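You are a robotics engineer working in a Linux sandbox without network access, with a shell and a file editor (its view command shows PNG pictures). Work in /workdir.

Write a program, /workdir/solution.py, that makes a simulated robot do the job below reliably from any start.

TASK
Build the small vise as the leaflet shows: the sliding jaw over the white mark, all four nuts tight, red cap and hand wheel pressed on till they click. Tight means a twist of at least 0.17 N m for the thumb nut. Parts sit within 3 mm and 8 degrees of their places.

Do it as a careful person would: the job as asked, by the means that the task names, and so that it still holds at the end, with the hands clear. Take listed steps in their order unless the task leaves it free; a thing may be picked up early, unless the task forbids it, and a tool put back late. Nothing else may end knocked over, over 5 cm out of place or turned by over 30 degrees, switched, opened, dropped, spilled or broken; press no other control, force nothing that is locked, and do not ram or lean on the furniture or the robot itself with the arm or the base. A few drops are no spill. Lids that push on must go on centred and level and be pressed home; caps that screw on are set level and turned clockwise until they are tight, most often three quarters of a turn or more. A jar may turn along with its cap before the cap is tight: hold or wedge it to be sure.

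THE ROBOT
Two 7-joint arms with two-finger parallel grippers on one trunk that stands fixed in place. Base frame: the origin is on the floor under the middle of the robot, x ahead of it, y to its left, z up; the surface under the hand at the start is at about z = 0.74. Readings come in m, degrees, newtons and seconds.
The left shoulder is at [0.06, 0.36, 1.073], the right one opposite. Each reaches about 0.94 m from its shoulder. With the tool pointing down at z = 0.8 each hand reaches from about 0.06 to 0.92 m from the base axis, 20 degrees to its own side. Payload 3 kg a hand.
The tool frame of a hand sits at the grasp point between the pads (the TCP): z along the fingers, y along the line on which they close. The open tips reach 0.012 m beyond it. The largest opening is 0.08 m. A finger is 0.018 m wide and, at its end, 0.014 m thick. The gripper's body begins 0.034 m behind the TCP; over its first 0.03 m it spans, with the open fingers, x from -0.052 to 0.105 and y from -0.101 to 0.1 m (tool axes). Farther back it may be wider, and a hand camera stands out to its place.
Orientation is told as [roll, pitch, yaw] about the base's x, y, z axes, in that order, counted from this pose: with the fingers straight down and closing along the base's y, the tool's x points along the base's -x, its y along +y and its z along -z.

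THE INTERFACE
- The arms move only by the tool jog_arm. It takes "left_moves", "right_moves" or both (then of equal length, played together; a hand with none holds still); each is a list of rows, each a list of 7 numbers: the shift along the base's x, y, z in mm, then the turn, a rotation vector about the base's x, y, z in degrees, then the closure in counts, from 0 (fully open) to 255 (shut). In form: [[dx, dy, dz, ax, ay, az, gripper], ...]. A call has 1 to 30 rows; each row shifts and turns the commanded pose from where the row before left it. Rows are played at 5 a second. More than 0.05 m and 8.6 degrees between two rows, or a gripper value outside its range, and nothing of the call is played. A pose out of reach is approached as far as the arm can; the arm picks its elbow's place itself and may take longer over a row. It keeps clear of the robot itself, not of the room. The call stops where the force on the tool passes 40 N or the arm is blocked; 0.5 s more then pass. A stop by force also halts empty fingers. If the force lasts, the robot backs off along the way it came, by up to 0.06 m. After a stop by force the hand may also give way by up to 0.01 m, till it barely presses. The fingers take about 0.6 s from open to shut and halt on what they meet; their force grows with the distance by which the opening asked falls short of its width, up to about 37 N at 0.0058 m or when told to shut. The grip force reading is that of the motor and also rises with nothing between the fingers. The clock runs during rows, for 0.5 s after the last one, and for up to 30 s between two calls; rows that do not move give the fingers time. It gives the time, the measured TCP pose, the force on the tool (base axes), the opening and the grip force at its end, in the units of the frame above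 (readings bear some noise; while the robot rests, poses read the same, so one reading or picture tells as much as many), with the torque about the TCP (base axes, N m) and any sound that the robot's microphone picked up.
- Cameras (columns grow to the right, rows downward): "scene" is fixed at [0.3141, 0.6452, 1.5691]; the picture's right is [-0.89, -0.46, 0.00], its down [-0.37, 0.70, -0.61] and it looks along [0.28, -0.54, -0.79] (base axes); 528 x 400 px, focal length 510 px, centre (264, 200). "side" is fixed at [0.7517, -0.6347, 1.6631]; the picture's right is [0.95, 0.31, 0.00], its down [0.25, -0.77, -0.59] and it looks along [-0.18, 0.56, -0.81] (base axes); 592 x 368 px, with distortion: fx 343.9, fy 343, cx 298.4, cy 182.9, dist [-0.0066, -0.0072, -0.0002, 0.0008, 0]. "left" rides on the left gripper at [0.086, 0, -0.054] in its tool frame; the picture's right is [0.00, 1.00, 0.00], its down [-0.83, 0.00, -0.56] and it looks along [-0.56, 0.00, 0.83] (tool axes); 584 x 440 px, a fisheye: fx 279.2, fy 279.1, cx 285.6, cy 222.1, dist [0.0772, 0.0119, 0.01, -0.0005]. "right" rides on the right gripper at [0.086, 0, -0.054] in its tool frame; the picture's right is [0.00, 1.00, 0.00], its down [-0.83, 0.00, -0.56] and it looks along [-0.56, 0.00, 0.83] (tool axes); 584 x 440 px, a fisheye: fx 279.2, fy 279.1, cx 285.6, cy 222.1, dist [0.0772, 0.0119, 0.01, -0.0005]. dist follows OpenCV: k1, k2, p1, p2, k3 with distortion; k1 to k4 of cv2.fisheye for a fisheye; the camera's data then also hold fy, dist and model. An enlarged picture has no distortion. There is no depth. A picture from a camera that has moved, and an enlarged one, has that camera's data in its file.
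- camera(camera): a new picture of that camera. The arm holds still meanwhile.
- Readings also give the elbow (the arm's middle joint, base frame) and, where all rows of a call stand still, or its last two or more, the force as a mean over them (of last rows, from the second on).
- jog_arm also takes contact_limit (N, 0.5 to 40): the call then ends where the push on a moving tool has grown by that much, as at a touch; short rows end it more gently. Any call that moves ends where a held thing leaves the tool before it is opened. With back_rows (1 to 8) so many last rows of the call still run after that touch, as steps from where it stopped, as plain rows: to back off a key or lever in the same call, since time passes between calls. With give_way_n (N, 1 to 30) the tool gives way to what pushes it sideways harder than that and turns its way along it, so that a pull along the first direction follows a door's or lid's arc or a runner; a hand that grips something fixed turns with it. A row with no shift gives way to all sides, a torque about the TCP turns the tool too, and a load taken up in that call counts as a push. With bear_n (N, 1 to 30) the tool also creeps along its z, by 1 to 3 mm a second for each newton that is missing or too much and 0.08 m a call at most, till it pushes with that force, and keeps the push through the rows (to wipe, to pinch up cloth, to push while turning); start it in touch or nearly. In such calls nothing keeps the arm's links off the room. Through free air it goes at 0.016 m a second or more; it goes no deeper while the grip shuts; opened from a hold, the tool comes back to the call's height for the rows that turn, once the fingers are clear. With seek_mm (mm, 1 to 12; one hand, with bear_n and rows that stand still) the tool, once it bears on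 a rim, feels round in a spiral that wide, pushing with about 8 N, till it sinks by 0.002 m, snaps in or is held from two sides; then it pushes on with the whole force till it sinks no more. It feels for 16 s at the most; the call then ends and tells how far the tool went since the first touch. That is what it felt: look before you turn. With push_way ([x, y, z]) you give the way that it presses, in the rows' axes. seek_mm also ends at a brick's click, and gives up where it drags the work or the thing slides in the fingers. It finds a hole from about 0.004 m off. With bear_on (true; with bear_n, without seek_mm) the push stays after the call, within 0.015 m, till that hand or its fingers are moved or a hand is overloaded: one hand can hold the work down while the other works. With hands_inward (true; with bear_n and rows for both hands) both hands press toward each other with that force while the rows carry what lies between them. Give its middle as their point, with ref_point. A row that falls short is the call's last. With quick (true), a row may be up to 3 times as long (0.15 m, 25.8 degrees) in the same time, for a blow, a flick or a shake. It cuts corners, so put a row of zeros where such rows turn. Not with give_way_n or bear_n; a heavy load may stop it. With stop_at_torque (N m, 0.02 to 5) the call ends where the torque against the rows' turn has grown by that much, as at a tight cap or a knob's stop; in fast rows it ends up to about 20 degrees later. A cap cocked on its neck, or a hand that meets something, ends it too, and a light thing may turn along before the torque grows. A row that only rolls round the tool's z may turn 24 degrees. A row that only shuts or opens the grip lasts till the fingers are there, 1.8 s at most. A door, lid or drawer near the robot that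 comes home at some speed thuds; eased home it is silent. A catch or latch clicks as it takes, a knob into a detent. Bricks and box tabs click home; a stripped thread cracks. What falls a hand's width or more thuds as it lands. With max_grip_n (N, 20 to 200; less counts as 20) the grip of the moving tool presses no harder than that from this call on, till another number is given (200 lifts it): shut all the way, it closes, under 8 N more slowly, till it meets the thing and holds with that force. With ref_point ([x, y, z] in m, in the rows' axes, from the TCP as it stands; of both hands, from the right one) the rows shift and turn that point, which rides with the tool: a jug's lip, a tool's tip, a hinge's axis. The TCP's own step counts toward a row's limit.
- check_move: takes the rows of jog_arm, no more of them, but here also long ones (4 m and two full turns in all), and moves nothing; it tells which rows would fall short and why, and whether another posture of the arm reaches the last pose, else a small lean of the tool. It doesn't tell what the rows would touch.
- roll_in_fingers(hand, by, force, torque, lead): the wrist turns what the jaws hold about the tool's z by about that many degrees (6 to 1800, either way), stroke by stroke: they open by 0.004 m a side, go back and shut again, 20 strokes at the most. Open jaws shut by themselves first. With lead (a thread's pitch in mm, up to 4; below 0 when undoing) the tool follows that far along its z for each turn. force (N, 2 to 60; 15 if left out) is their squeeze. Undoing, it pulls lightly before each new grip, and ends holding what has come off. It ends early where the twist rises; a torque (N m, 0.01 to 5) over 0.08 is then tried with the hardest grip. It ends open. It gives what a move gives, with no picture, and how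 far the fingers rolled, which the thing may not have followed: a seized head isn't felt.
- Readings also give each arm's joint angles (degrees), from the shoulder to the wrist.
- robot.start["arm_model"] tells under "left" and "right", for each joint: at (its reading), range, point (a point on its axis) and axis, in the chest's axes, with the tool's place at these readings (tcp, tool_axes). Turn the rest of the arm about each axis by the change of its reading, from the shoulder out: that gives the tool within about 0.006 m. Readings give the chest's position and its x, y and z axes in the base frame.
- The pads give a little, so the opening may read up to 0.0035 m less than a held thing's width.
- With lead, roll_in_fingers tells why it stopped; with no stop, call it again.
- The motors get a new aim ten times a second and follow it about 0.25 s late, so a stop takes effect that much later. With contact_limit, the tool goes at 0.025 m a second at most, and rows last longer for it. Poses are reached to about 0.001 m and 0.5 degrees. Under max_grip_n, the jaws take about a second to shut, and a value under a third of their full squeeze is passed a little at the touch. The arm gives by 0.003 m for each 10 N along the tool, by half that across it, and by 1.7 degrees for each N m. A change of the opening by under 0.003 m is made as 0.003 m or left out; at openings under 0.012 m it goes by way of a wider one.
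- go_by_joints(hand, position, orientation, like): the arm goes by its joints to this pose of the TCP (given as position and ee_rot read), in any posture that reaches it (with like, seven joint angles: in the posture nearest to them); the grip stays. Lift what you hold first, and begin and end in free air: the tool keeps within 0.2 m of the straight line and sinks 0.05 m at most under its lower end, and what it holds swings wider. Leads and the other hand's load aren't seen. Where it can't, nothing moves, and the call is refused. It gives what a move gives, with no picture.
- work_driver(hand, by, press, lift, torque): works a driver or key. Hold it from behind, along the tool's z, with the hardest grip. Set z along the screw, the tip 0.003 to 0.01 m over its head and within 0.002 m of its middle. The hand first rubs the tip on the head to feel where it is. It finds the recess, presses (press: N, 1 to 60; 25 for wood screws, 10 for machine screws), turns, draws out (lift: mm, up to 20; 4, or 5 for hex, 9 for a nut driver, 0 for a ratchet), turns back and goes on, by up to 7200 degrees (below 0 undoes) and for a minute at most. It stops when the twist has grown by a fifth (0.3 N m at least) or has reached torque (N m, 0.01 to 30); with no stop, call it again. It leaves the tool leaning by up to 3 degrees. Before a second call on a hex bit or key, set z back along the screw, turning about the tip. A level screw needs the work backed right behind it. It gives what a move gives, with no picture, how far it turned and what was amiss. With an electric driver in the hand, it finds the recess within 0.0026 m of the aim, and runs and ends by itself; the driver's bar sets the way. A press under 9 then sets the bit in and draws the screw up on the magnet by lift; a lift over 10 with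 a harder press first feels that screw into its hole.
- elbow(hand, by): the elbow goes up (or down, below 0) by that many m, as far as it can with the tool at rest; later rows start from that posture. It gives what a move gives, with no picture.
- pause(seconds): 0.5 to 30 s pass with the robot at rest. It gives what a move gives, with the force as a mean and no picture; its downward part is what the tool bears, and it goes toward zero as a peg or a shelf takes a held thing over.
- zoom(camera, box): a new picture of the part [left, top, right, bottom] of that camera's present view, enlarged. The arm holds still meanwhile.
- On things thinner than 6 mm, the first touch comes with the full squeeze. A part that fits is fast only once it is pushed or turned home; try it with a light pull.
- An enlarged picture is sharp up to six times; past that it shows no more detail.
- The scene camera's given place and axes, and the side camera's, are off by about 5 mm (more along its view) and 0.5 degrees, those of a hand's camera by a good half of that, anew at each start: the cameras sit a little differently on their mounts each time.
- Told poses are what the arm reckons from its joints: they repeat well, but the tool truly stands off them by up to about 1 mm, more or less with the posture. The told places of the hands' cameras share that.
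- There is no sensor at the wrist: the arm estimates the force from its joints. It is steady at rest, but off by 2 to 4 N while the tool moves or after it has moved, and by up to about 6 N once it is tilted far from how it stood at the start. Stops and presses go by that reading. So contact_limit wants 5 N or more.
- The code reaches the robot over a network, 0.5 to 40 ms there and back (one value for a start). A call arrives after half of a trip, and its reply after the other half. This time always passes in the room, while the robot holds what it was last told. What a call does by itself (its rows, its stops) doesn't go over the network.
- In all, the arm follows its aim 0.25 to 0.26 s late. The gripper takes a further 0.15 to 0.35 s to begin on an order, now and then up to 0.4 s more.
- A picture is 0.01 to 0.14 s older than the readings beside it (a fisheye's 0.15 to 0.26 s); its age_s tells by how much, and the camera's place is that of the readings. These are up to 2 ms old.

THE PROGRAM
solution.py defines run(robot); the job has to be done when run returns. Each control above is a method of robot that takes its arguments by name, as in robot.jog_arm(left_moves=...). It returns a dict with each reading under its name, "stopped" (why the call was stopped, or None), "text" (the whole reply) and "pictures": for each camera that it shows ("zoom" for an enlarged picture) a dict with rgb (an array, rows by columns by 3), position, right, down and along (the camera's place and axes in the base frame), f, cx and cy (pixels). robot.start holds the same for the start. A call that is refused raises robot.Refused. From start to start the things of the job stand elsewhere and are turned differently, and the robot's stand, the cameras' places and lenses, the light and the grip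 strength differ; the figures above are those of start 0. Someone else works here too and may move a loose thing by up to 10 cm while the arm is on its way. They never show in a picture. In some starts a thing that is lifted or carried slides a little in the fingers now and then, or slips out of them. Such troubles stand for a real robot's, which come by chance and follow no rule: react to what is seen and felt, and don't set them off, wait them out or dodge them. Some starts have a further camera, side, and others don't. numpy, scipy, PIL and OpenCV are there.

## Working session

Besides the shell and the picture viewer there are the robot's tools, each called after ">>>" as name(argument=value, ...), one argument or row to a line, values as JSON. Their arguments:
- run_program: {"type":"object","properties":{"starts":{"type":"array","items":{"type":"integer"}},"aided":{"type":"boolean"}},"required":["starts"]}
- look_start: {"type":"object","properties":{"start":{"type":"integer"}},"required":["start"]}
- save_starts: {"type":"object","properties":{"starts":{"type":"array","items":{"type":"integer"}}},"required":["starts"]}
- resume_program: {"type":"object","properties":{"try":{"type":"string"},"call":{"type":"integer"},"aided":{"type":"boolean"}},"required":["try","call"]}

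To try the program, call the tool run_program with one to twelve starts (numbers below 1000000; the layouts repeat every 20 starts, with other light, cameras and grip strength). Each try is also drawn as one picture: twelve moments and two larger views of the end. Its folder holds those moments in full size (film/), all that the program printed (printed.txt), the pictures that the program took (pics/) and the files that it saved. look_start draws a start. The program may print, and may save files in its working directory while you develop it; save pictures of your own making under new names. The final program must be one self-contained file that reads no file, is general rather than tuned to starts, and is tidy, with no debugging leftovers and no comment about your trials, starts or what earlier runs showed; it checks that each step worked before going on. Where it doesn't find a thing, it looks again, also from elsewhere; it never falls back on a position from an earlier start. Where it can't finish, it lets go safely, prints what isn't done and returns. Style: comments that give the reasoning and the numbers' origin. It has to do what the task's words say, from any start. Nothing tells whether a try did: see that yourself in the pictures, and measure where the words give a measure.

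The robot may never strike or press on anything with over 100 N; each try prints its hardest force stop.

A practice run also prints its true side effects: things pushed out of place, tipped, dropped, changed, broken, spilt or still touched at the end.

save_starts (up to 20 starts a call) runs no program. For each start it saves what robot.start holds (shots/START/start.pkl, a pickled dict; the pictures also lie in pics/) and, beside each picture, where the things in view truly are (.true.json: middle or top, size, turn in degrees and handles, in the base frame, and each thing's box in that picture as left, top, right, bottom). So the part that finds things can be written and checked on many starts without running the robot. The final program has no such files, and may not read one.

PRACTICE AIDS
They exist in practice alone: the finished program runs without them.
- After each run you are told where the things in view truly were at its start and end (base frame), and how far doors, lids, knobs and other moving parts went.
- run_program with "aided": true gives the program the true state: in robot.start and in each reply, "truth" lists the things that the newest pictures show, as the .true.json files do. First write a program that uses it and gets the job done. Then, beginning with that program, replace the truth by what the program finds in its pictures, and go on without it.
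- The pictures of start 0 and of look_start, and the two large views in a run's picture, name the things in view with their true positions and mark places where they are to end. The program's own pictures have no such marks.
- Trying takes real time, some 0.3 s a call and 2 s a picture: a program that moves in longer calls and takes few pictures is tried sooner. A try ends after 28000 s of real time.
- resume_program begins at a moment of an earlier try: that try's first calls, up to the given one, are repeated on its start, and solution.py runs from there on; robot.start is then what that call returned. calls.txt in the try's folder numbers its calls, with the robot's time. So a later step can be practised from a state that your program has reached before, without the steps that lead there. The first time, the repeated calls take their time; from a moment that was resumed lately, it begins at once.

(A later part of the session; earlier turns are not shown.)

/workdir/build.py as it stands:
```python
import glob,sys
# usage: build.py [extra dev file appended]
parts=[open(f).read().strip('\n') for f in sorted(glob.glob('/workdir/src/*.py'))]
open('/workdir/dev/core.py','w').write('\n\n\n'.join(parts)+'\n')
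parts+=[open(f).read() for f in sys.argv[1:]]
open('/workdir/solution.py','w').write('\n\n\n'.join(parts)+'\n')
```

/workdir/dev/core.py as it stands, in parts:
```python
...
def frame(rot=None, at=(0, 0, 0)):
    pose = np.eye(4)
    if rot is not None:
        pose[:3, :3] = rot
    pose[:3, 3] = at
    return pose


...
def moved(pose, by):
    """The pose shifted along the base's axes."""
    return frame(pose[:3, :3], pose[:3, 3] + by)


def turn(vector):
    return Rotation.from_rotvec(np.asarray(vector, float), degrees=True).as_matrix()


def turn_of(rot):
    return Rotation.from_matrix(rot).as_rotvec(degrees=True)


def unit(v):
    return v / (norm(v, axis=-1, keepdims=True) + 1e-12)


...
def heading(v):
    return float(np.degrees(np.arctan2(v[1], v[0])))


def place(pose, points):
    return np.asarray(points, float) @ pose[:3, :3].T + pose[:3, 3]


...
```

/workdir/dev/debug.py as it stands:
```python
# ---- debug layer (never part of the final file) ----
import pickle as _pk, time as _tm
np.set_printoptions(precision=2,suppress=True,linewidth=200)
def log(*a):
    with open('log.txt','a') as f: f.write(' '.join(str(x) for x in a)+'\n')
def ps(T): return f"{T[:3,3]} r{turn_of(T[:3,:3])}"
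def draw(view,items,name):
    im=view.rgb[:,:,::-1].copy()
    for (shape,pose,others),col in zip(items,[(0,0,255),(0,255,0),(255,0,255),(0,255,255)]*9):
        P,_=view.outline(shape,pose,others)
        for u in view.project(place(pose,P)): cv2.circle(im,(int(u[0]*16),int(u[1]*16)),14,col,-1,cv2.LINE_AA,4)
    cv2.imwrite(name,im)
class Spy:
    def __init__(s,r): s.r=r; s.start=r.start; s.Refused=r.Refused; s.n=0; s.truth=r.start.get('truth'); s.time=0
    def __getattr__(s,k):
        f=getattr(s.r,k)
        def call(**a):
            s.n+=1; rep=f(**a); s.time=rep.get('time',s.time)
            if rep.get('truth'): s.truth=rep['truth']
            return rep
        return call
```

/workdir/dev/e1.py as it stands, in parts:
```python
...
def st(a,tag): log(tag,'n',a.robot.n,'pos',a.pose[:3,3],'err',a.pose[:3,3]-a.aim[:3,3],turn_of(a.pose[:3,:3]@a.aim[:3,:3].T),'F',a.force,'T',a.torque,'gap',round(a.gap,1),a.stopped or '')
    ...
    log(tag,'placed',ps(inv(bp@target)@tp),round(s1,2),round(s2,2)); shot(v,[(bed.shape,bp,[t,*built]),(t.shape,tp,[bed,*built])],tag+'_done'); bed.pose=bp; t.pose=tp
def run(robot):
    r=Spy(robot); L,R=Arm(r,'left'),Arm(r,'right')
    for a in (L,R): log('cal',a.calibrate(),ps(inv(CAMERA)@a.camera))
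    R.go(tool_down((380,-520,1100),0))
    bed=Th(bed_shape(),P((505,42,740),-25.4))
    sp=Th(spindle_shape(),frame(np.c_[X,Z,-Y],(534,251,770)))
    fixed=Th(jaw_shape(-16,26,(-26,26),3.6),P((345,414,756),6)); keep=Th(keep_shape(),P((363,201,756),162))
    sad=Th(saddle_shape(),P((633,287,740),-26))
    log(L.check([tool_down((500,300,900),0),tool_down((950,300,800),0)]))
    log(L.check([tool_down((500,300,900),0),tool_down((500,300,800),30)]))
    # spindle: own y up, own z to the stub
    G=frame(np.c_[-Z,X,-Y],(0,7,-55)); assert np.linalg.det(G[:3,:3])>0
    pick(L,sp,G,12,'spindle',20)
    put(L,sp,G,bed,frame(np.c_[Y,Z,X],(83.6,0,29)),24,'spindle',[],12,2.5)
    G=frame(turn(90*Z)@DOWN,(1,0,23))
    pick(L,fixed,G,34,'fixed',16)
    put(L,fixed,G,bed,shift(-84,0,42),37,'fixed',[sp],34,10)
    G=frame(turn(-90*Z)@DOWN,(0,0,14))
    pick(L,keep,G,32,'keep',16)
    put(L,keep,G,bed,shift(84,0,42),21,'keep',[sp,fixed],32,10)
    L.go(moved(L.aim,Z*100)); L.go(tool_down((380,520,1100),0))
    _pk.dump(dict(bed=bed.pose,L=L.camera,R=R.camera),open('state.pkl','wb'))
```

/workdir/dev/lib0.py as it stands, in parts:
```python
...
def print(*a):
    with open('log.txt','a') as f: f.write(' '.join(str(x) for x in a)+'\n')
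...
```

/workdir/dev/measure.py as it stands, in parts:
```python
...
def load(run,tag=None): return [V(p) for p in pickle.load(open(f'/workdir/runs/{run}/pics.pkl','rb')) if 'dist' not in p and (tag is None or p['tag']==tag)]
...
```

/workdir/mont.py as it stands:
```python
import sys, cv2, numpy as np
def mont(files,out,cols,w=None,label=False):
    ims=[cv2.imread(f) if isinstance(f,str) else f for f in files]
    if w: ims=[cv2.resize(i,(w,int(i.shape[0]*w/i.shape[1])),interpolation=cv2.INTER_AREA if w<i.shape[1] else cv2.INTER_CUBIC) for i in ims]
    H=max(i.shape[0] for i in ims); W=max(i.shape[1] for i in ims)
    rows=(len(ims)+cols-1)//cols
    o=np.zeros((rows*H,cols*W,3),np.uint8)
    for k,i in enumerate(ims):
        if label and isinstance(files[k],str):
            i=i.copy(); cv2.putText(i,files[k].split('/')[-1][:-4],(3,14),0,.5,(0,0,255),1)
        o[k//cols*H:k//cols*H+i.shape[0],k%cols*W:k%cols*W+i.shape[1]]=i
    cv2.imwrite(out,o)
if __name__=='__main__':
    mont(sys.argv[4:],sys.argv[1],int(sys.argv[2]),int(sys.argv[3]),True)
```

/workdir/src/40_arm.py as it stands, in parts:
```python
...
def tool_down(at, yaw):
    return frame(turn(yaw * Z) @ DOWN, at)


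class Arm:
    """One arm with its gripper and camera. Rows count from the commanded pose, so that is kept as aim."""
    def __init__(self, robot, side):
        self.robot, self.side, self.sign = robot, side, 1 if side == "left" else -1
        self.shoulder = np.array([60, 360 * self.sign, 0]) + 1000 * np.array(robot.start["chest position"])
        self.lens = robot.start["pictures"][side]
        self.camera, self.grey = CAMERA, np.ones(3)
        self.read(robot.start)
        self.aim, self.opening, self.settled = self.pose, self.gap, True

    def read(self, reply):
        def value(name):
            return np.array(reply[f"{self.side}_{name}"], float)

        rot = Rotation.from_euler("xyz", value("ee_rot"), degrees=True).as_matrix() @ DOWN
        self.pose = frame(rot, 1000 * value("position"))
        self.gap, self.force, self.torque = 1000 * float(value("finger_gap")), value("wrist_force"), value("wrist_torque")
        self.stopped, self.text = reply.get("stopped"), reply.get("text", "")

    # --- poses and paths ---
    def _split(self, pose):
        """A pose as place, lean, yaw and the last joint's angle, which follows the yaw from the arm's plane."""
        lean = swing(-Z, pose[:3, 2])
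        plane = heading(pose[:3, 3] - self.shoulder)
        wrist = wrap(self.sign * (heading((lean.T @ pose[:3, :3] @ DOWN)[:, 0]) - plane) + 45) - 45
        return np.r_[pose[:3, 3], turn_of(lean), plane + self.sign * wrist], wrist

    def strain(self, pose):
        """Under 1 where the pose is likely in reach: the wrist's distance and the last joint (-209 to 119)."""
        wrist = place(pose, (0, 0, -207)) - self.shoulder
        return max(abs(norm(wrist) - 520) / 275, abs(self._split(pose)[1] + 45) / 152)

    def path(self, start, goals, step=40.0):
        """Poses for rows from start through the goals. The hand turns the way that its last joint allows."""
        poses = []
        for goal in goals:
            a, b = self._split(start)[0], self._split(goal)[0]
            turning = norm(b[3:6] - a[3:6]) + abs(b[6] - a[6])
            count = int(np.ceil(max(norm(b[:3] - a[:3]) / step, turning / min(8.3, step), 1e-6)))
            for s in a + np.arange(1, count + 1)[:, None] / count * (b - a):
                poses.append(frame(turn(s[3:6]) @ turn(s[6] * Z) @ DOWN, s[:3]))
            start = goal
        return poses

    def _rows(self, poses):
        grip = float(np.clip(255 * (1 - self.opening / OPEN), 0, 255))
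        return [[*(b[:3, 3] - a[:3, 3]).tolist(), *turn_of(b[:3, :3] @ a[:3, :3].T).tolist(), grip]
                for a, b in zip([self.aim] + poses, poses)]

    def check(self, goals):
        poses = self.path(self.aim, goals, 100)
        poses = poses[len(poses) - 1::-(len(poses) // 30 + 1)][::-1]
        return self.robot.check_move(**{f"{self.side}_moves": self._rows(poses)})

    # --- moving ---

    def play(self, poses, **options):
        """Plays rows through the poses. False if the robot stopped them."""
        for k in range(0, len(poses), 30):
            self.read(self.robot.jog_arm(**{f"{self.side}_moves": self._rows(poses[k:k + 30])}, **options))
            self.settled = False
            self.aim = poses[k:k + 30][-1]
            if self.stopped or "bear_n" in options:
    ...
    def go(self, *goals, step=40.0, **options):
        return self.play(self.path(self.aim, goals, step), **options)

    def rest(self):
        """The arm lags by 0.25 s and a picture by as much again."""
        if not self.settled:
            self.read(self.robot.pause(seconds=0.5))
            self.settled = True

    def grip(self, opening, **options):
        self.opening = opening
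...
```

>>> run_program(
  starts=[11],
  aided=true,
)

```text
start 11: the program ran to its end; ended at 140 s after 100 calls; force stops 1, the hardest at 40 N; side effects: none; picture: runs/011_start11/film.png
truly, at the start (base frame, m): blue vise bed middle [0.505, 0.042, 0.779], turned -25.0 degrees; vise spindle middle [0.534, 0.309, 0.77], turned -180.0 degrees; bronze saddle middle [0.633, 0.287, 0.773], turned -26.0 degrees; fixed jaw middle [0.349, 0.415, 0.771], turned 6.0 degrees; sliding jaw middle [0.364, 0.301, 0.771], turned -90.0 degrees; spindle keep middle [0.363, 0.201, 0.763], turned 162.0 degrees; copper jaw face middle [0.387, 0.348, 0.768], turned -96.0 degrees; copper jaw face middle [0.414, 0.409, 0.768], turned 62.0 degrees; thumb nut middle [0.508, -0.197, 0.763], turned 32.0 degrees; thumb nut middle [0.441, -0.237, 0.763], turned 168.0 degrees; thumb nut middle [0.375, -0.29, 0.763], turned 109.0 degrees; thumb nut middle [0.484, -0.291, 0.763], turned 11.0 degrees; retaining cap middle [0.313, -0.216, 0.747], turned 14.0 degrees; hand wheel middle [0.579, -0.303, 0.774], turned -90.0 degrees; fittings board middle [0.511, -0.244, 0.748], turned -104.0 degrees; jaw board middle [0.434, 0.308, 0.754], turned -90.0 degrees
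truly, at the end (base frame, m): blue vise bed middle [0.505, 0.042, 0.779], turned -25.0 degrees; vise spindle middle [0.527, 0.031, 0.775], turned -115.0 degrees; bronze saddle middle [0.633, 0.287, 0.773], turned -26.0 degrees; fixed jaw middle [0.349, 0.415, 0.771], turned 6.0 degrees; sliding jaw middle [0.364, 0.301, 0.771], turned -90.0 degrees; spindle keep middle [0.579, 0.006, 0.789], turned -26.0 degrees; copper jaw face middle [0.387, 0.348, 0.768], turned -96.0 degrees; copper jaw face middle [0.414, 0.409, 0.768], turned 62.0 degrees; thumb nut middle [0.508, -0.197, 0.763], turned 32.0 degrees; thumb nut middle [0.441, -0.237, 0.763], turned 168.0 degrees; thumb nut middle [0.375, -0.29, 0.763], turned 109.0 degrees; thumb nut middle [0.484, -0.291, 0.763], turned 11.0 degrees; retaining cap middle [0.313, -0.216, 0.747], turned 14.0 degrees; hand wheel middle [0.579, -0.303, 0.774], turned -90.0 degrees; blue work t-shirt middle [0.523, -0.503, 0.793], its own corners (two of the hem, then the upper outer ends) [[0.442, -0.486, 0.742], [0.465, -0.484, 0.741], [0.446, -0.54, 0.763], [0.439, -0.515, 0.741]], the middle of its top edge [0.551, -0.512, 0.841], 10% lying open; yellow polishing cloth middle [0.529, 0.537, 0.759], its own corners [[0.665, 0.52, 0.741], [0.541, 0.496, 0.741], [0.42, 0.611, 0.741], [0.503, 0.481, 0.742]], 21% lying open
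```

```bash
cd /workdir; cut -c1-420 runs/011_start11/log.txt; python mont.py pics/m.png 4 400 runs/011_start11/d*.jpg
```

```text
cal 0.9014369237371362 [ 1.8  -0.56 -1.62] r[-0.09 -0.06  0.1 ]
cal 0.8941600312021585 [-1.13  0.8  -2.09] r[-0.04  0.06 -0.06]
{'stopped': None, 'text': 'left hand would fall short: row 7 (row 7: the arm is stretched; short by 0.088 m and 0.0 degrees; no clear posture reaches the last pose from here)', 'left hand would fall short': 'row 7 (row 7: the arm is stretched; short by 0.088 m and 0.0 degrees; no clear posture reaches the last pose from here)', 'truth': [{'name': 'blue vise bed', 'centre': [0.505, 0.042, 0.779], 'size': [0.2, 0.084, 
{'stopped': None, 'text': 'every row is in reach', 'every row is in reach': '', 'truth': [{'name': 'blue vise bed', 'centre': [0.505, 0.042, 0.779], 'size': [0.2, 0.084, 0.079], 'yaw': -25.0, 'tilt': 0, 'foot_top_z': [0.74, 0.819]}, {'name': 'vise spindle', 'centre': [0.534, 0.309, 0.77], 'size': [0.02, 0.02, 0.21], 'yaw': -180.0, 'tilt': 90, 'foot_top_z': [0.76, 0.78]}, {'name': 'bronze saddle', 'centre': [0.633, 0.
spindle seen [ 0.57 -2.26  5.28] r[ 0.7   0.39 -0.  ] 0.32
at grasp n 11 pos [534.2 300.9 775.9] err [-0.    0.27  0.49] [ 0.1  -0.2   0.01] F [ 1.1 -0.5  0.9] T [-0.02  0.17 -0.07] gap 31.9 
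gripped n 13 pos [534.1 300.9 775.9] err [-0.1   0.27  0.49] [ 0.1  -0.2   0.01] F [ 1.  -0.6  0.7] T [ 0.03  0.14 -0.08] gap 11.6 
lifted n 15 pos [534.2 301.1 805.6] err [-0.    0.47  0.19] [ 0.1  -0.2   0.01] F [ 1.5  1.  -2.2] T [-0.12  0.15 -0.02] gap 11.6 
spindle bed moved [-0.34  0.19  0.46] r[ 0.08 -0.01 -0.05] 0.85 in hand [ 1.13  0.04 -0.85] r[-0.03 -0.46 -0.03] 0.45 rel [ 0.15 37.81 -0.42] r[-0.55  0.19 -0.05]
near n 20 pos [531.9  29.2 802.1] err [ 0.33 -0.26  0.5 ] [-0.12  0.11  0.19] F [ 1.8  1.6 -0.6] T [-0.05  0.15 -0.25] gap 11.6 
spindle bed moved [-0.05 -0.08  0.18] r[0.09 0.02 0.01] 0.85 in hand [ 0.19 -0.05  0.57] r[ 0.04 -0.56  0.1 ] 0.36 rel [ 0.1  26.27  0.3 ] r[-0.54  0.08 -0.27]
nudged n 23 pos [531.8  29.3 800.9] err [ 0.45 -0.29  0.3 ] [-0.12  0.11  0.19] F [ 1.   0.8 -0.9] T [ 0.07  0.13 -0.15] gap 11.6 
  off [ 0.11 -0.02 24.57]
down n 25 pos [531.3  29.8 794.5] err [-1.   0.9  0.3] [0. 0. 0.] F [-0.2  0.2 -0.1] T [-0.08 -0.24 -0.22] gap 11.6 
  off [-0.39  0.48 18.17]
spindle bed moved [-0.92  0.22 -0.09] r[ 0.04 -0.04  0.05] 0.88 in hand [ 0.22 -0.08  0.45] r[ 0.07 -0.89 -0.4 ] 0.39 rel [ 0.39 19.27  0.34] r[-1.59  0.43 -0.37]
r_gap: 0.08
right_grasp_force: 0.1
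right_joint angles: [-2.3, -38.0, -21.1, 147.6, -13.7, 69.1, -14.2]
right_elbow: [-0.075, -0.384, 1.3691]
left joints allow a turn about the tool's z of: [250.0, -140.0]
the left tool went since the first touch: [0.0022, -0.001, -0.0133]
chest position: [-0.0, -0.0001, 1.073]
chest axes: [[1.0, 0.0, 0.0], [0.0, 1.0, 0.0], [0.0, 0.0, 1.0]]
stopped in row 5 (left hand): it sank and bears again, or is held from two sides; the commanded pose is now the measured one
seek n 27 pos [533.7  28.2 781. ] err [0. 0. 0.] [0. 0. 0.] F [0.  0.3 1.6] T [-0.01  0.07 -0.09] gap 11.6 stopped in row 5 (left hand): it sank and bears again, or is held from two sides; the commanded pose is now the measured one
  off [ 2.01 -1.12  4.67]
down n 29 pos [533.9  28.1 781. ] err [ 0.  -0.1  0. ] [-0.04 -0.09 -0.  ] F [0.9 0.3 0.2] T [-0.21 -0.16 -0.06] gap 11.6 
  off [ 2.21 -1.22  4.67]
open n 31 pos [533.9  28.1 781. ] err [ 0.  -0.1  0. ] [0. 0. 0.] F [0.7 0.3 0.7] T [-0.13 -0.05 -0.08] gap 14.5 
up n 32 pos [533.8  28.2 796.2] err [-0.1  0.   0.2] [-0. -0.  0.] F [0.9 0.2 1.1] T [-0.07 -0.04 -0.03] gap 14.5 
spindle placed [-0.06  4.78  1.71] r[-0.13  0.03 -0.07] 0.79 0.24
fixed seen [-0.42  0.04  0.96] r[ 0.33  0.03 -0.39] 0.82
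at grasp n 42 pos [346.4 412.7 809.2] err [ 0.8  -1.26 29.24] [-0.06  0.27 -0.01] F [0.9 0.  1.4] T [-0.08  0.   -0.16] gap 49.6 
gripped n 44 pos [346.4 412.7 809.2] err [ 0.8  -1.26 29.24] [-0.06  0.27 -0.01] F [ 1.1 -0.1  1.3] T [-0.08  0.03 -0.16] gap 0.0 
lifted n 46 pos [346.2 413.6 838.7] err [ 0.6  -0.36 28.74] [ 0.05  0.18 -0.01] F [ 1.9 -0.2 -0.4] T [-0.09  0.17 -0.18] gap 0.0 
fixed bed moved [ 0.93 -0.57 -0.16] r[-0.08 -0.03 -0.15] 0.68 in hand [0.87 0.07 0.05] r[ 0.04  2.59 -0.04] 0.13 rel [ 0.33 -1.47 78.07] r[-2.58 -0.04  0.18]
near n 51 pos [431.   77.4 873.4] err [ 0.86 -0.9  29.01] [-0.31 -0.01  0.17] F [ 1.1  0.5 -0.1] T [-0.03  0.12 -0.14] gap 0.0 
fixed bed moved [-0.22 -0.37  0.24] r[-0.18 -0.01  0.06] 0.69 in hand [-0.43  0.09  0.44] r[0.02 1.4  0.2 ] 0.1 rel [ 1.48 -0.33 67.39] r[-1.5  -0.14 -0.09]
nudged n 54 pos [430.1  77.5 872.5] err [ 1.25 -1.12 29.11] [-0.31 -0.01  0.17] F [ 1.5 -0.9  1.3] T [ 0.08  0.22 -0.08] gap 0.0 
  off [ 0.39 -0.22 66.48]
down n 56 pos [430.3  78.  826.6] err [ 1.45 -0.62 28.58] [-0.31 -0.01  0.17] F [ 1.2 -0.9  0.4] T [ 0.12  0.01 -0.15] gap 0.0 
  off [ 0.59  0.28 20.58]
fixed bed moved [ 0.48  0.16 -0.05] r[ 0.05 -0.    0.  ] 0.72 in hand [-1.67  0.   -0.84] r[-0.18 -0.98 -0.18] 0.28 rel [-0.04  1.84 21.55] r[-0.57  0.03  0.1 ]
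right_grasp_force: 0.1
right_joint angles: [-2.3, -38.0, -21.0, 147.6, -13.7, 69.0, -14.2]
right_elbow: [-0.075, -0.384, 1.3691]
left joints allow a turn about the tool's z of: [360.0, -60.0]
chest position: [0.0001, -0.0001, 1.073]
chest axes: [[1.0, 0.0, -0.0001], [0.0, 1.0, 0.0], [0.0001, 0.0, 1.0]]
stops so far: 1, the hardest at 40 N
stopped in row 5 (left hand): the force on the tool passed its limit at 40 N (the readings are from after the stop); the commanded pose is now the measured one
seek n 58 pos [429.9  78.9 794.4] err [0. 0. 0.] [0. 0. 0.] F [-0.1  1.9  2.2] T [-0.25  0.   -0.11] gap 9.9 stopped in row 5 (left hand): the force on the tool passed its limit at 40 N (the readings are from after the stop); the commanded pose is now the measured one
  off [  0.19   1.18 -11.62]
down n 60 pos [430.   79.2 797.8] err [ 0.1   0.3  -0.22] [ 0.05 -0.13 -0.  ] F [2.1 1.  0.3] T [-0.04  0.16 -0.17] gap 0.0 
  off [ 0.29  1.48 -8.22]
open n 62 pos [430.   79.2 797.8] err [ 0.1   0.3  -0.22] [ 0.05 -0.13 -0.  ] F [2.2 1.  0.3] T [-0.05  0.17 -0.18] gap 43.8 
up n 63 pos [431.   79.6 813. ] err [ 1.1   0.7  -0.02] [ 0.09 -0.04  0.  ] F [ 0.3  0.5 -1.4] T [-0.08  0.04 -0.16] gap 43.8 
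fixed placed [ 0.31 -1.68 -0.22] r[-1.46  0.39  0.3 ] 0.8 0.19
keep seen [ 0.27  0.86 -0.08] r[-0.04  0.02  0.12] 0.84
at grasp n 73 pos [362.8 200.8 769.7] err [ 0.33  0.54 -0.22] [0.38 0.01 0.08] F [0.6 1.4 0.8] T [-0.23  0.01 -0.12] gap 47.6 
gripped n 75 pos [362.8 200.8 769.7] err [ 0.33  0.54 -0.22] [0.38 0.01 0.08] F [0.5 1.4 0.7] T [-0.23  0.   -0.12] gap 31.9 
lifted n 77 pos [363.3 200.6 800.5] err [0.83 0.34 0.58] [0.38 0.01 0.08] F [ 0.4  1.9 -3.9] T [-0.3  -0.01 -0.26] gap 31.9 
keep bed moved [-0.15  1.06  0.12] r[ 0.05 -0.04  0.18] 0.63 in hand [ 0.31 -0.01 -0.59] r[0.07 0.59 0.07] 0.64 rel [ 1.7  -0.32 33.4 ] r[ 0.25 -0.26 -0.1 ]
near n 82 pos [582.2   6.4 819.9] err [1.69 0.02 0.4 ] [-0.29 -0.26 -0.1 ] F [ 1.3 -0.5 -1.5] T [ 0.15  0.1  -0.13] gap 31.9 
keep bed moved [0.2  0.27 0.05] r[-0.01  0.02  0.28] 0.71 in hand [-0.13 -0.04  0.09] r[ 0.16 -0.06  0.1 ] 0.68 rel [ 1.37 -0.08 23.28] r[-0.2  -0.22 -0.47]
nudged n 85 pos [581.    6.5 818.9] err [ 1.59 -0.49  0.4 ] [-0.29 -0.26 -0.1 ] F [ 1.1  0.8 -1.5] T [ 0.09 -0.05 -0.12] gap 31.9 
  off [-0.1  -0.51 22.29]
down n 87 pos [580.4   6.5 815.6] err [ 0.1  0.1 -0.2] [0. 0. 0.] F [ 1.3 -0.3 -3.5] T [ 0.03  0.18 -0.2 ] gap 31.9 
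  off [-0.7  -0.51 18.99]
keep bed moved [ 0.01 -0.62 -0.38] r[-0.21  0.08 -0.41] 0.63 in hand [-0.1   0.01  0.04] r[0.22 0.14 0.02] 0.68 rel [-0.45  0.17 19.46] r[ 0.15 -0.09 -0.09]
9, 0.39, 0.16]
right_wrist_torque: [0.03, 0.09, -0.06]
right_finger_gap: 0.08
right_grasp_force: 0.1
right_joint angles: [-2.3, -38.0, -21.0, 147.6, -13.6, 69.1, -14.2]
right_elbow: [-0.0751, -0.3842, 1.369]
left joints allow a turn about the tool's z of: [160.0, -240.0]
the left tool went since the first touch: [-0.0016, -0.0006, -0.0006]
chest position: [0.0002, 0.0, 1.073]
chest axes: [[1.0, -0.0001, -0.0002], [0.0001, 1.0, -0.0001], [0.0002, 0.0001, 1.0]]
stops so far: 1, the hardest at 40 N
seek n 89 pos [578.7   5.9 795.3] err [0. 0. 0.] [0. 0. 0.] F [ 5.5 -0.8 -3.9] T [0.03 0.15 0.02] gap 31.9 
  off [-2.4  -1.11 -1.31]
down n 91 pos [578.7   5.9 795.2] err [0.  0.1 0.1] [-0.04 -0.09  0.2 ] F [ 4.7  0.7 -4.7] T [-0.12  0.21 -0.08] gap 31.9 
  off [-2.4  -1.11 -1.41]
open n 93 pos [577.5   5.  795.1] err [-1.2 -0.8  0. ] [-0.04 -0.09 -0.3 ] F [ 0.1  0.5 -0.2] T [-0.08  0.01 -0.25] gap 41.8 
up n 94 pos [577.6   5.3 810.4] err [-1.1 -0.5  0.3] [-0.04 -0.09 -0.3 ] F [-0.6  1.1 -1.3] T [-0.17  0.03 -0.09] gap 41.8 
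keep placed [-0.58 -0.98 -0.52] r[ 0.03  0.05 -0.63] 0.61 0.65
```

View /workdir/pics/m.png

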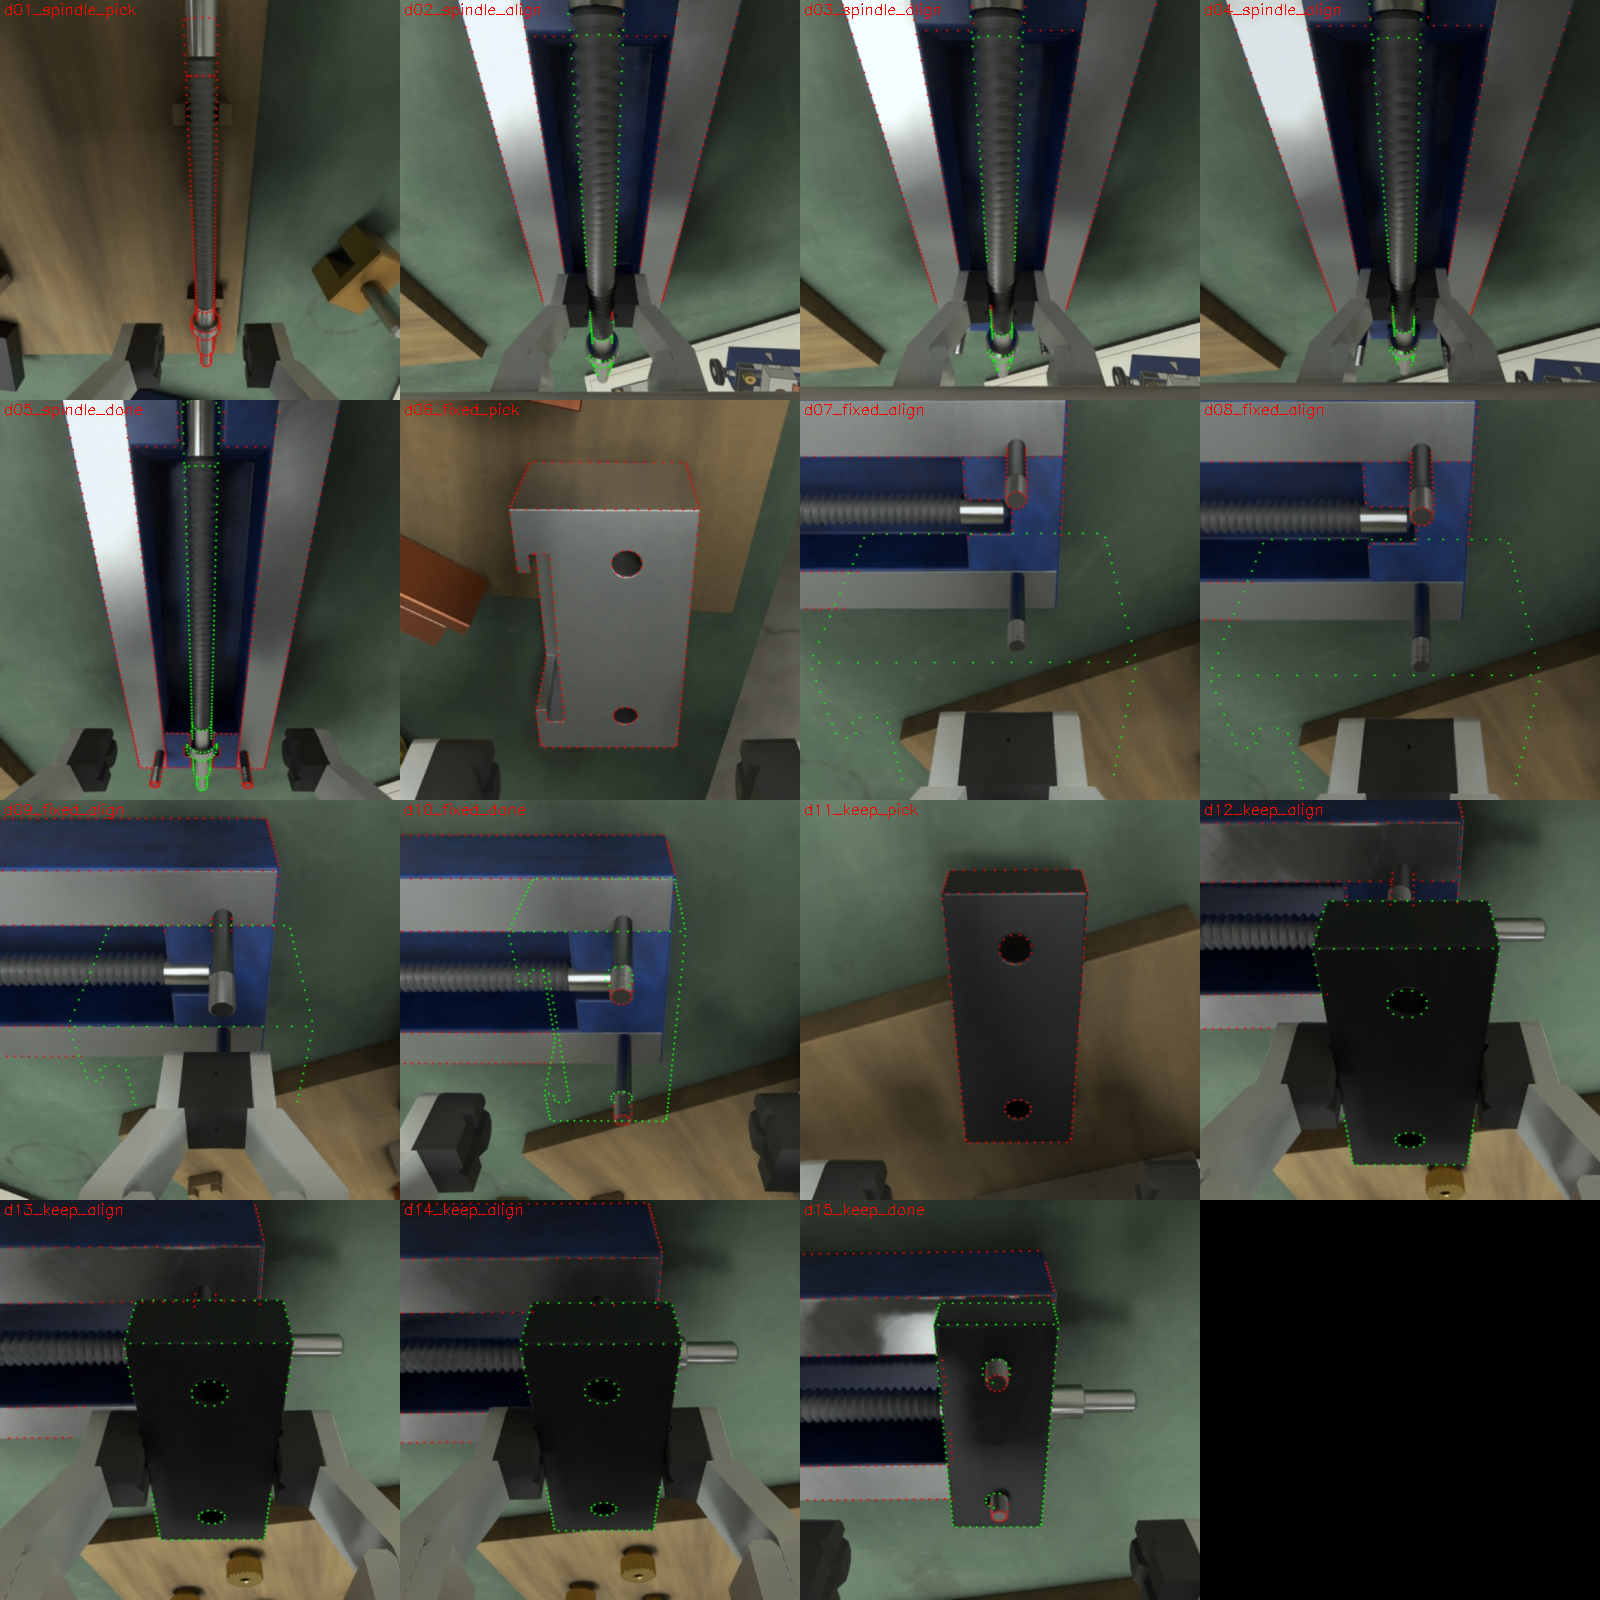

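```bash
cd /workdir && sed -n 30,46p runs/011_start11/calls.txt | cut -c1-330; ls runs/011_start11
```

```text
30 35.8 s jog_arm
31 36.8 s pause
32 38.3 s jog_arm
33 39.0 s jog_arm
34 41.0 s jog_arm
35 42.0 s pause
36 42.0 s zoom
37 46.6 s jog_arm
38 47.6 s pause
39 47.6 s zoom
40 48.7 s jog_arm
41 49.4 s jog_arm
42 50.4 s pause
43 51.9 s jog_arm
44 52.9 s pause
45 54.2 s jog_arm
46 55.2 s pause
calls.txt
d01_spindle_pick.jpg
d02_spindle_align.jpg
d03_spindle_align.jpg
d04_spindle_align.jpg
d05_spindle_done.jpg
d06_fixed_pick.jpg
d07_fixed_align.jpg
d08_fixed_align.jpg
d09_fixed_align.jpg
d10_fixed_done.jpg
d11_keep_pick.jpg
d12_keep_align.jpg
d13_keep_align.jpg
d14_keep_align.jpg
d15_keep_done.jpg
film
film.png
log.txt
pics
printed.txt
solution.py
state.pkl
```

```bash
cd /workdir && python - <<'E'
s=open('dev/debug.py').read()
s=s.replace('''    def __init__(s,r): s.r=r; s.start=r.start;''','''    def __init__(s,r):
        s.r=r; s.start=dict(r.start)
        if 'left' not in (s.start.get('pictures') or {}) or 'arm_model' not in s.start:
            o=_pk.load(open('/workdir/shots/0/start.pkl','rb')); s.start['pictures']=o['pictures']; s.start.setdefault('arm_model',o['arm_model'])
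        s.t0=_tm.time();''')
s=s.replace('''            return rep
''','''            odd=[l for l in rep.get('text','').split('\\n') if not l.startswith(('time','left_','right_','chest','stops so far','left joints allow','right joints allow','every row')) and 'wrist_force' not in l[:40]]
            if odd and k!='zoom': log('   #',s.n,k,' | '.join(odd)[:400],rep.get('left_joint angles') if 'short' in str(odd) else '',rep.get('right_joint angles') if 'short' in str(odd) else '')
            return rep
''')
open('dev/debug.py','w').write(s)
s=open('dev/e1.py').read()
a=s.index('def run(robot)')
open('dev/elib.py','w').write(s[:a])
E
cat > dev/e2.py <<'E'
def run(robot):
    r=Spy(robot); log(list(robot.start)); log(robot.start['text']); L,R=Arm(r,'left'),Arm(r,'right')
    L.go(moved(L.aim,-30*Z)); st(L,'a'); log(L.text)
    L.go(moved(L.aim,-20*Z),step=8); st(L,'b'); log(L.text)
    L.go(moved(L.aim,-1*Z),step=8); st(L,'c')
E
python build.py dev/debug.py dev/elib.py dev/e2.py
```

```text
(no output)
```

>>> resume_program(
  try="011_start11",
  call=38,
  aided=true,
)

```text
start 11: the program ran to its end; ended at 50 s after 3 calls; force stops 0; side effects: none; picture: runs/012_start11/film.png
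truly, at the start (base frame, m): blue vise bed middle [0.505, 0.042, 0.779], turned -25.0 degrees; vise spindle middle [0.534, 0.309, 0.77], turned -180.0 degrees; bronze saddle middle [0.633, 0.287, 0.773], turned -26.0 degrees; fixed jaw middle [0.349, 0.415, 0.771], turned 6.0 degrees; sliding jaw middle [0.364, 0.301, 0.771], turned -90.0 degrees; spindle keep middle [0.363, 0.201, 0.763], turned 162.0 degrees; copper jaw face middle [0.387, 0.348, 0.768], turned -96.0 degrees; copper jaw face middle [0.414, 0.409, 0.768], turned 62.0 degrees; thumb nut middle [0.508, -0.197, 0.763], turned 32.0 degrees; thumb nut middle [0.441, -0.237, 0.763], turned 168.0 degrees; thumb nut middle [0.375, -0.29, 0.763], turned 109.0 degrees; thumb nut middle [0.484, -0.291, 0.763], turned 11.0 degrees; retaining cap middle [0.313, -0.216, 0.747], turned 14.0 degrees; hand wheel middle [0.579, -0.303, 0.774], turned -90.0 degrees; fittings board middle [0.511, -0.244, 0.748], turned -104.0 degrees; jaw board middle [0.434, 0.308, 0.754], turned -90.0 degrees
truly, at the end (base frame, m): blue vise bed middle [0.505, 0.042, 0.779], turned -25.0 degrees; vise spindle middle [0.527, 0.032, 0.775], turned -115.0 degrees; bronze saddle middle [0.633, 0.287, 0.773], turned -26.0 degrees; fixed jaw middle [0.349, 0.415, 0.771], turned 6.0 degrees; sliding jaw middle [0.364, 0.301, 0.771], turned -90.0 degrees; spindle keep middle [0.363, 0.201, 0.763], turned 162.0 degrees; copper jaw face middle [0.387, 0.348, 0.768], turned -96.0 degrees; copper jaw face middle [0.414, 0.409, 0.768], turned 62.0 degrees; thumb nut middle [0.508, -0.197, 0.763], turned 32.0 degrees; thumb nut middle [0.441, -0.237, 0.763], turned 168.0 degrees; thumb nut middle [0.375, -0.29, 0.763], turned 109.0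 degrees; thumb nut middle [0.484, -0.291, 0.763], turned 11.0 degrees; retaining cap middle [0.313, -0.216, 0.747], turned 14.0 degrees; hand wheel middle [0.579, -0.303, 0.774], turned -90.0 degrees; jaw board middle [0.434, 0.308, 0.754], turned -90.0 degrees; yellow polishing cloth middle [0.529, 0.537, 0.759], its own corners [[0.665, 0.52, 0.741], [0.541, 0.496, 0.741], [0.42, 0.611, 0.741], [0.503, 0.481, 0.742]], 21% lying open
```

```bash
cd /workdir && grep -v "^right_\|^chest" runs/012_start11/log.txt | cut -c1-600
```

```text
['stopped', 'text', 'time', 'left_position', 'left_ee_rot', 'left_wrist_force', 'left_mean force', 'left_wrist_torque', 'left_finger_gap', 'left_grasp_force', 'left_joint angles', 'left_elbow', 'right_position', 'right_ee_rot', 'right_wrist_force', 'right_mean force', 'right_wrist_torque', 'right_finger_gap', 'right_grasp_force', 'right_joint angles', 'right_elbow', 'chest position', 'chest axes', 'truth', 'pictures', 'arm_model']
time: 47.6
left_position: [0.3466, 0.4137, 0.8336]
left_ee_rot: [0.3, 0.0, 96.1]
left_wrist_force: [1.2, 1.3, 0.5]
left_mean force: [1.17, 1.21, 0.53]
left_wrist_torque: [-0.23, 0.1, -0.19]
left_finger_gap: 0.0496
left_grasp_force: 0.1
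left_joint angles: [30.4, -10.3, -51.3, 173.5, -31.7, 15.5, 106.5]
left_elbow: [0.0881, 0.418, 1.393]
   # 1 jog_arm left hand out of reach, approached as far as the arm can: row 1 (row 1: joint 4 at its end (1 is at the shoulder); short by 0.006 m and 0.0 degrees) [63.7, -2.4, -80.1, 173.7, -17.9, 7.4, 97.5] [-2.3, -38.0, -21.0, 147.6, -13.7, 69.0, -14.2]
a n 1 pos [346.5 413.7 810.6] err [-0.1  0.   7. ] [-0.1  -0.01  0.  ] F [1.4 0.6 1.4] T [-0.2   0.11  0.  ] gap 49.6 
time: 48.7
left_position: [0.3465, 0.4137, 0.8106]
left_ee_rot: [0.3, 0.1, 96.1]
left_wrist_force: [1.4, 0.6, 1.4]
left_wrist_torque: [-0.2, 0.11, 0.0]
left_finger_gap: 0.0496
left_grasp_force: 0.0
left_joint angles: [63.7, -2.4, -80.1, 173.7, -17.9, 7.4, 97.5]
left_elbow: [0.1328, 0.3951, 1.3889]
left hand out of reach, approached as far as the arm can: row 1 (row 1: joint 4 at its end (1 is at the shoulder); short by 0.006 m and 0.0 degrees)
left joints allow a turn about the tool's z of: [30.0, -20.0]
   # 2 jog_arm left hand out of reach, approached as far as the arm can: row 1 (row 1: joint 4 at its end (1 is at the shoulder); short by 0.005 m and 0.0 degrees) [76.3, -1.9, -91.9, 173.7, -15.9, 6.9, 96.2] [-2.3, -38.0, -21.0, 147.6, -13.7, 69.0, -14.2]
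b n 2 pos [346.6 413.4 808.9] err [ 0.  -0.3 25.3] [-0.1  -0.01  0.  ] F [ 0.1 -0.9  1.2] T [ 0.   -0.09 -0.12] gap 49.6 
time: 49.5
left_position: [0.3466, 0.4134, 0.8089]
left_ee_rot: [0.3, 0.1, 96.1]
left_wrist_force: [0.1, -0.9, 1.2]
left_wrist_torque: [0.0, -0.09, -0.12]
left_finger_gap: 0.0496
left_grasp_force: 0.0
left_joint angles: [76.3, -1.9, -91.9, 173.7, -15.9, 6.9, 96.2]
left_elbow: [0.1369, 0.3919, 1.3891]
left hand out of reach, approached as far as the arm can: row 1 (row 1: joint 4 at its end (1 is at the shoulder); short by 0.005 m and 0.0 degrees)
left joints allow a turn about the tool's z of: [10.0, -20.0]
c n 3 pos [346.5 413.9 808.1] err [-0.1  0.2 25.5] [-0.1  -0.01  0.  ] F [1.  0.  0.4] T [-0.01  0.08 -0.17] gap 49.6 
```

```bash
cd /workdir
python - <<'E'
import pickle,numpy as np
np.set_printoptions(precision=3,suppress=True,linewidth=200)
for s in (0,7):
  st=pickle.load(open(f'/workdir/shots/{s}/start.pkl','rb'))
  for side in ('left','right') if s==0 else ('left',):
    m=st['arm_model'][side]; print(side,{k:v for k,v in m.items() if k!='joints'} if isinstance(m,dict) else '')
    for j in m['joints']: print(j)
for s in range(20):
  st=pickle.load(open(f'/workdir/shots/{s}/start.pkl','rb')); print(st['chest position'],st['left_position'],st['left_ee_rot'],st['right_position'],st['right_ee_rot'])
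E
```

```text
left {'at': [11.23, 4.0, 5.02, 109.76, -0.4, 66.25, 16.42], 'range': [[-164.0, 164.0], [-99.0, 99.0], [-164.0, 164.0], [6.0, 174.0], [-164.0, 164.0], [-33.0, 179.0], [-209.0, 119.0]], 'point': [[0.06, 0.36, 0.0], [0.06, 0.36, 0.0], [0.0816, 0.3557, 0.3152], [0.1606, 0.3327, 0.3095], [0.5299, 0.2246, 0.2304], [0.5299, 0.2246, 0.2304], [0.6143, 0.1998, 0.1234]], 'axis': [[0.0, 0.0, -1.0], [0.1948, 0.9808, 0.0], [-0.0685, 0.0136, -0.9976], [0.2796, 0.9601, -0.0061], [-0.8781, 0.2583, 0.4027], [0.2823, 0.9593, 0.0003], [-0.0001, -0.0002, 1.0]], 'slides': [False, False, False, False, False, False, False], 'tcp': [0.6143, 0.1998, 0.0234], 'tool_axes': [[-1.0, -0.0004, -0.0001], [-0.0004, 1.0, 0.0002], [0.0001, 0.0002, -1.0]]}Traceback (most recent call last):
  File "<stdin>", line 7, in <module>
KeyError: 'joints'
```

```bash
cd /workdir && python - <<'E'
s=open('src/40_arm.py').read()
s=s.replace('''        self.shoulder = np.array([60, 360 * self.sign, 0]) + 1000 * np.array(robot.start["chest position"])
''','''        self.chain = {name: np.array(value, float) for name, value in robot.start["arm_model"][side].items()}
        self.chest = frame(np.array(robot.start["chest axes"]).T, 1000 * np.array(robot.start["chest position"]))
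        self.shoulder = place(self.chest, 1000 * self.chain["point"][0])
''')
a=s.index('    def strain('); b=s.index('    def path(')
s=s[:a]+'''    def strain(self, poses):
        """How far elbow and forearm must twist for each pose (degrees); infinite where it is out of reach.

        Damped least squares on the robot's own arm model, with every joint 4 degrees short of its ends."""
        chain, goals = self.chain, inv(self.chest) @ np.array(poses)
        low, high = (chain["range"] + (4, -4)).T
        joints = np.array([[-heading(pose[:3, 3] - self.shoulder), 10, 0, 125, 0, 50, self._split(pose)[1]]
                           for pose in poses]).clip(low, high)
        loose = np.ones_like(joints)
        for _ in range(24):
            rot, at, axes, points = np.tile(np.eye(3), (len(goals), 1, 1)), np.zeros((len(goals), 3)), [], []
            for k in range(7):
                axes.append(rot @ unit(chain["axis"][k]))
                points.append(rot @ chain["point"][k] + at)
                step = turn(axes[k] * (joints[:, k:k + 1] - chain["at"][k]))
                rot, at = step @ rot, np.einsum("nij,nj->ni", step, at - points[k]) + points[k]
            tcp = rot @ chain["tcp"] + at
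            miss = np.c_[3 * (goals[:, :3, 3] / 1000 - tcp),            # 1 m counts as 3 radians
                         np.radians(turn_of(goals[:, :3, :3] @ chain["tool_axes"] @ rot.transpose(0, 2, 1)))]
            slopes = np.stack([np.c_[3 * np.cross(a, tcp - p), a] for a, p in zip(axes, points)], 2) * loose[:, None]
            pull = np.linalg.solve(slopes @ slopes.transpose(0, 2, 1) + 0.002 * np.eye(6), miss[..., None])
            wanted = joints + np.degrees(slopes.transpose(0, 2, 1) @ pull)[..., 0].clip(-20, 20)
            joints = wanted.clip(low, high)
            loose = np.where(wanted == joints, 1, 0.1)
        return np.where(norm(miss, axis=1) < 0.004, np.abs(joints[:, 2]) + 0.3 * np.abs(joints[:, 4]), np.inf)

'''+s[b:]
a=s.index('    def check('); b=s.index('    # --- moving')
s=s[:a]+'''    def reaches(self, goals):
        """Asks the robot whether it can follow the whole way."""
        poses = self.path(self.aim, goals, 100)
        poses = poses[::-(len(poses) // 30 + 1)][::-1]
        try:
            return "would fall short" not in self.robot.check_move(**{f"{self.side}_moves": self._rows(poses)})["text"]
        except self.robot.Refused:
            return False

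'''+s[b:]
s=s.replace('''        self.stopped, self.text = reply.get("stopped"), reply.get("text", "")
''','''        self.text = reply.get("text", "")
        self.stopped = reply.get("stopped") or "out of reach" in self.text
''')
s=s.replace('''            self.settled = True

''','''            self.aim, self.settled = self.pose, True

''')
open('src/40_arm.py','w').write(s)
E
python build.py; cat > /tmp/a.py <<'E'
exec(open('/workdir/dev/core.py').read())
import pickle,time
np.set_printoptions(precision=0,suppress=True,linewidth=200)
class R: start=pickle.load(open('/workdir/shots/0/start.pkl','rb'))
L=Arm(R,'left'); Rr=Arm(R,'right')
xs=[300,320,346,380,500,800,850,860,870]
for z in (780,830,900): print(z,L.strain([tool_down((x,380,z),0) for x in xs]),Rr.strain([tool_down((x,-380,z),0) for x in xs]))
for p in (-45,-30,-15,15,30,45,60): print('pitch',p,L.strain([tool_down((x,380,780),0)@frame(turn(p*Y)) for x in xs]),L.strain([tool_down((x,380,780),90)@frame(turn(p*Y)) for x in xs]))
print(L.strain([tool_down((500,360,780),y) for y in range(-180,180,15)]),Rr.strain([tool_down((500,-360,780),y) for y in range(-180,180,15)]))
t=time.time(); L.strain([tool_down((500,360,780),y) for y in range(1000)]); print(time.time()-t)
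E
python /tmp/a.py
```

```text
780 [inf inf inf  0.  0.  0.  0.  0. inf] [inf 24. 16.  3.  2.  1.  1.  1. inf]
830 [inf inf inf  0.  0.  0.  0.  0. inf] [inf inf inf  4.  3.  2.  1.  1. inf]
900 [inf inf inf  0.  0.  0.  0.  0. inf] [inf inf inf  4.  3.  2.  2.  2. inf]
pitch -45 [inf inf inf inf inf  6.  4.  4.  4.] [139. 127. 125. 123.  57.  32.  inf  inf  inf]
pitch -30 [inf inf inf inf inf  2.  1.  1.  1.] [147. 142.  inf  62.  53.  14.  16.  inf  inf]
pitch -15 [72. inf inf inf  5.  0.  0.  0.  0.] [inf inf inf 58. 31.  8.  7.  7. inf]
pitch 15 [inf  1.  1.  1.  0.  0. inf inf inf] [inf 26. 30. 21. 20.  7.  7. inf inf]
pitch 30 [ 1.  1.  1.  1.  0. inf inf inf inf] [39. 43. 37. 27. 32. 17. 16. inf inf]
pitch 45 [ 1.  1.  1.  1.  1. inf inf inf inf] [53. 47. 43. 30. 40. 27. inf inf inf]
pitch 60 [ 1.  1.  1.  1.  1. inf inf inf inf] [50. 48. 44. 31. 43. 36. inf inf inf]
[ 0.  0.  0.  0.  0.  0.  0.  0.  0.  0.  0.  0.  0.  0.  0.  0.  0.  0.  0.  0.  7. 27.  7.  0.] [ 0.  0.  7. 27.  7.  0.  0.  0.  0.  0.  0.  0.  0.  0.  0.  0.  0.  0.  0.  0.  0.  0.  0.  0.]
0.24554967880249023
```

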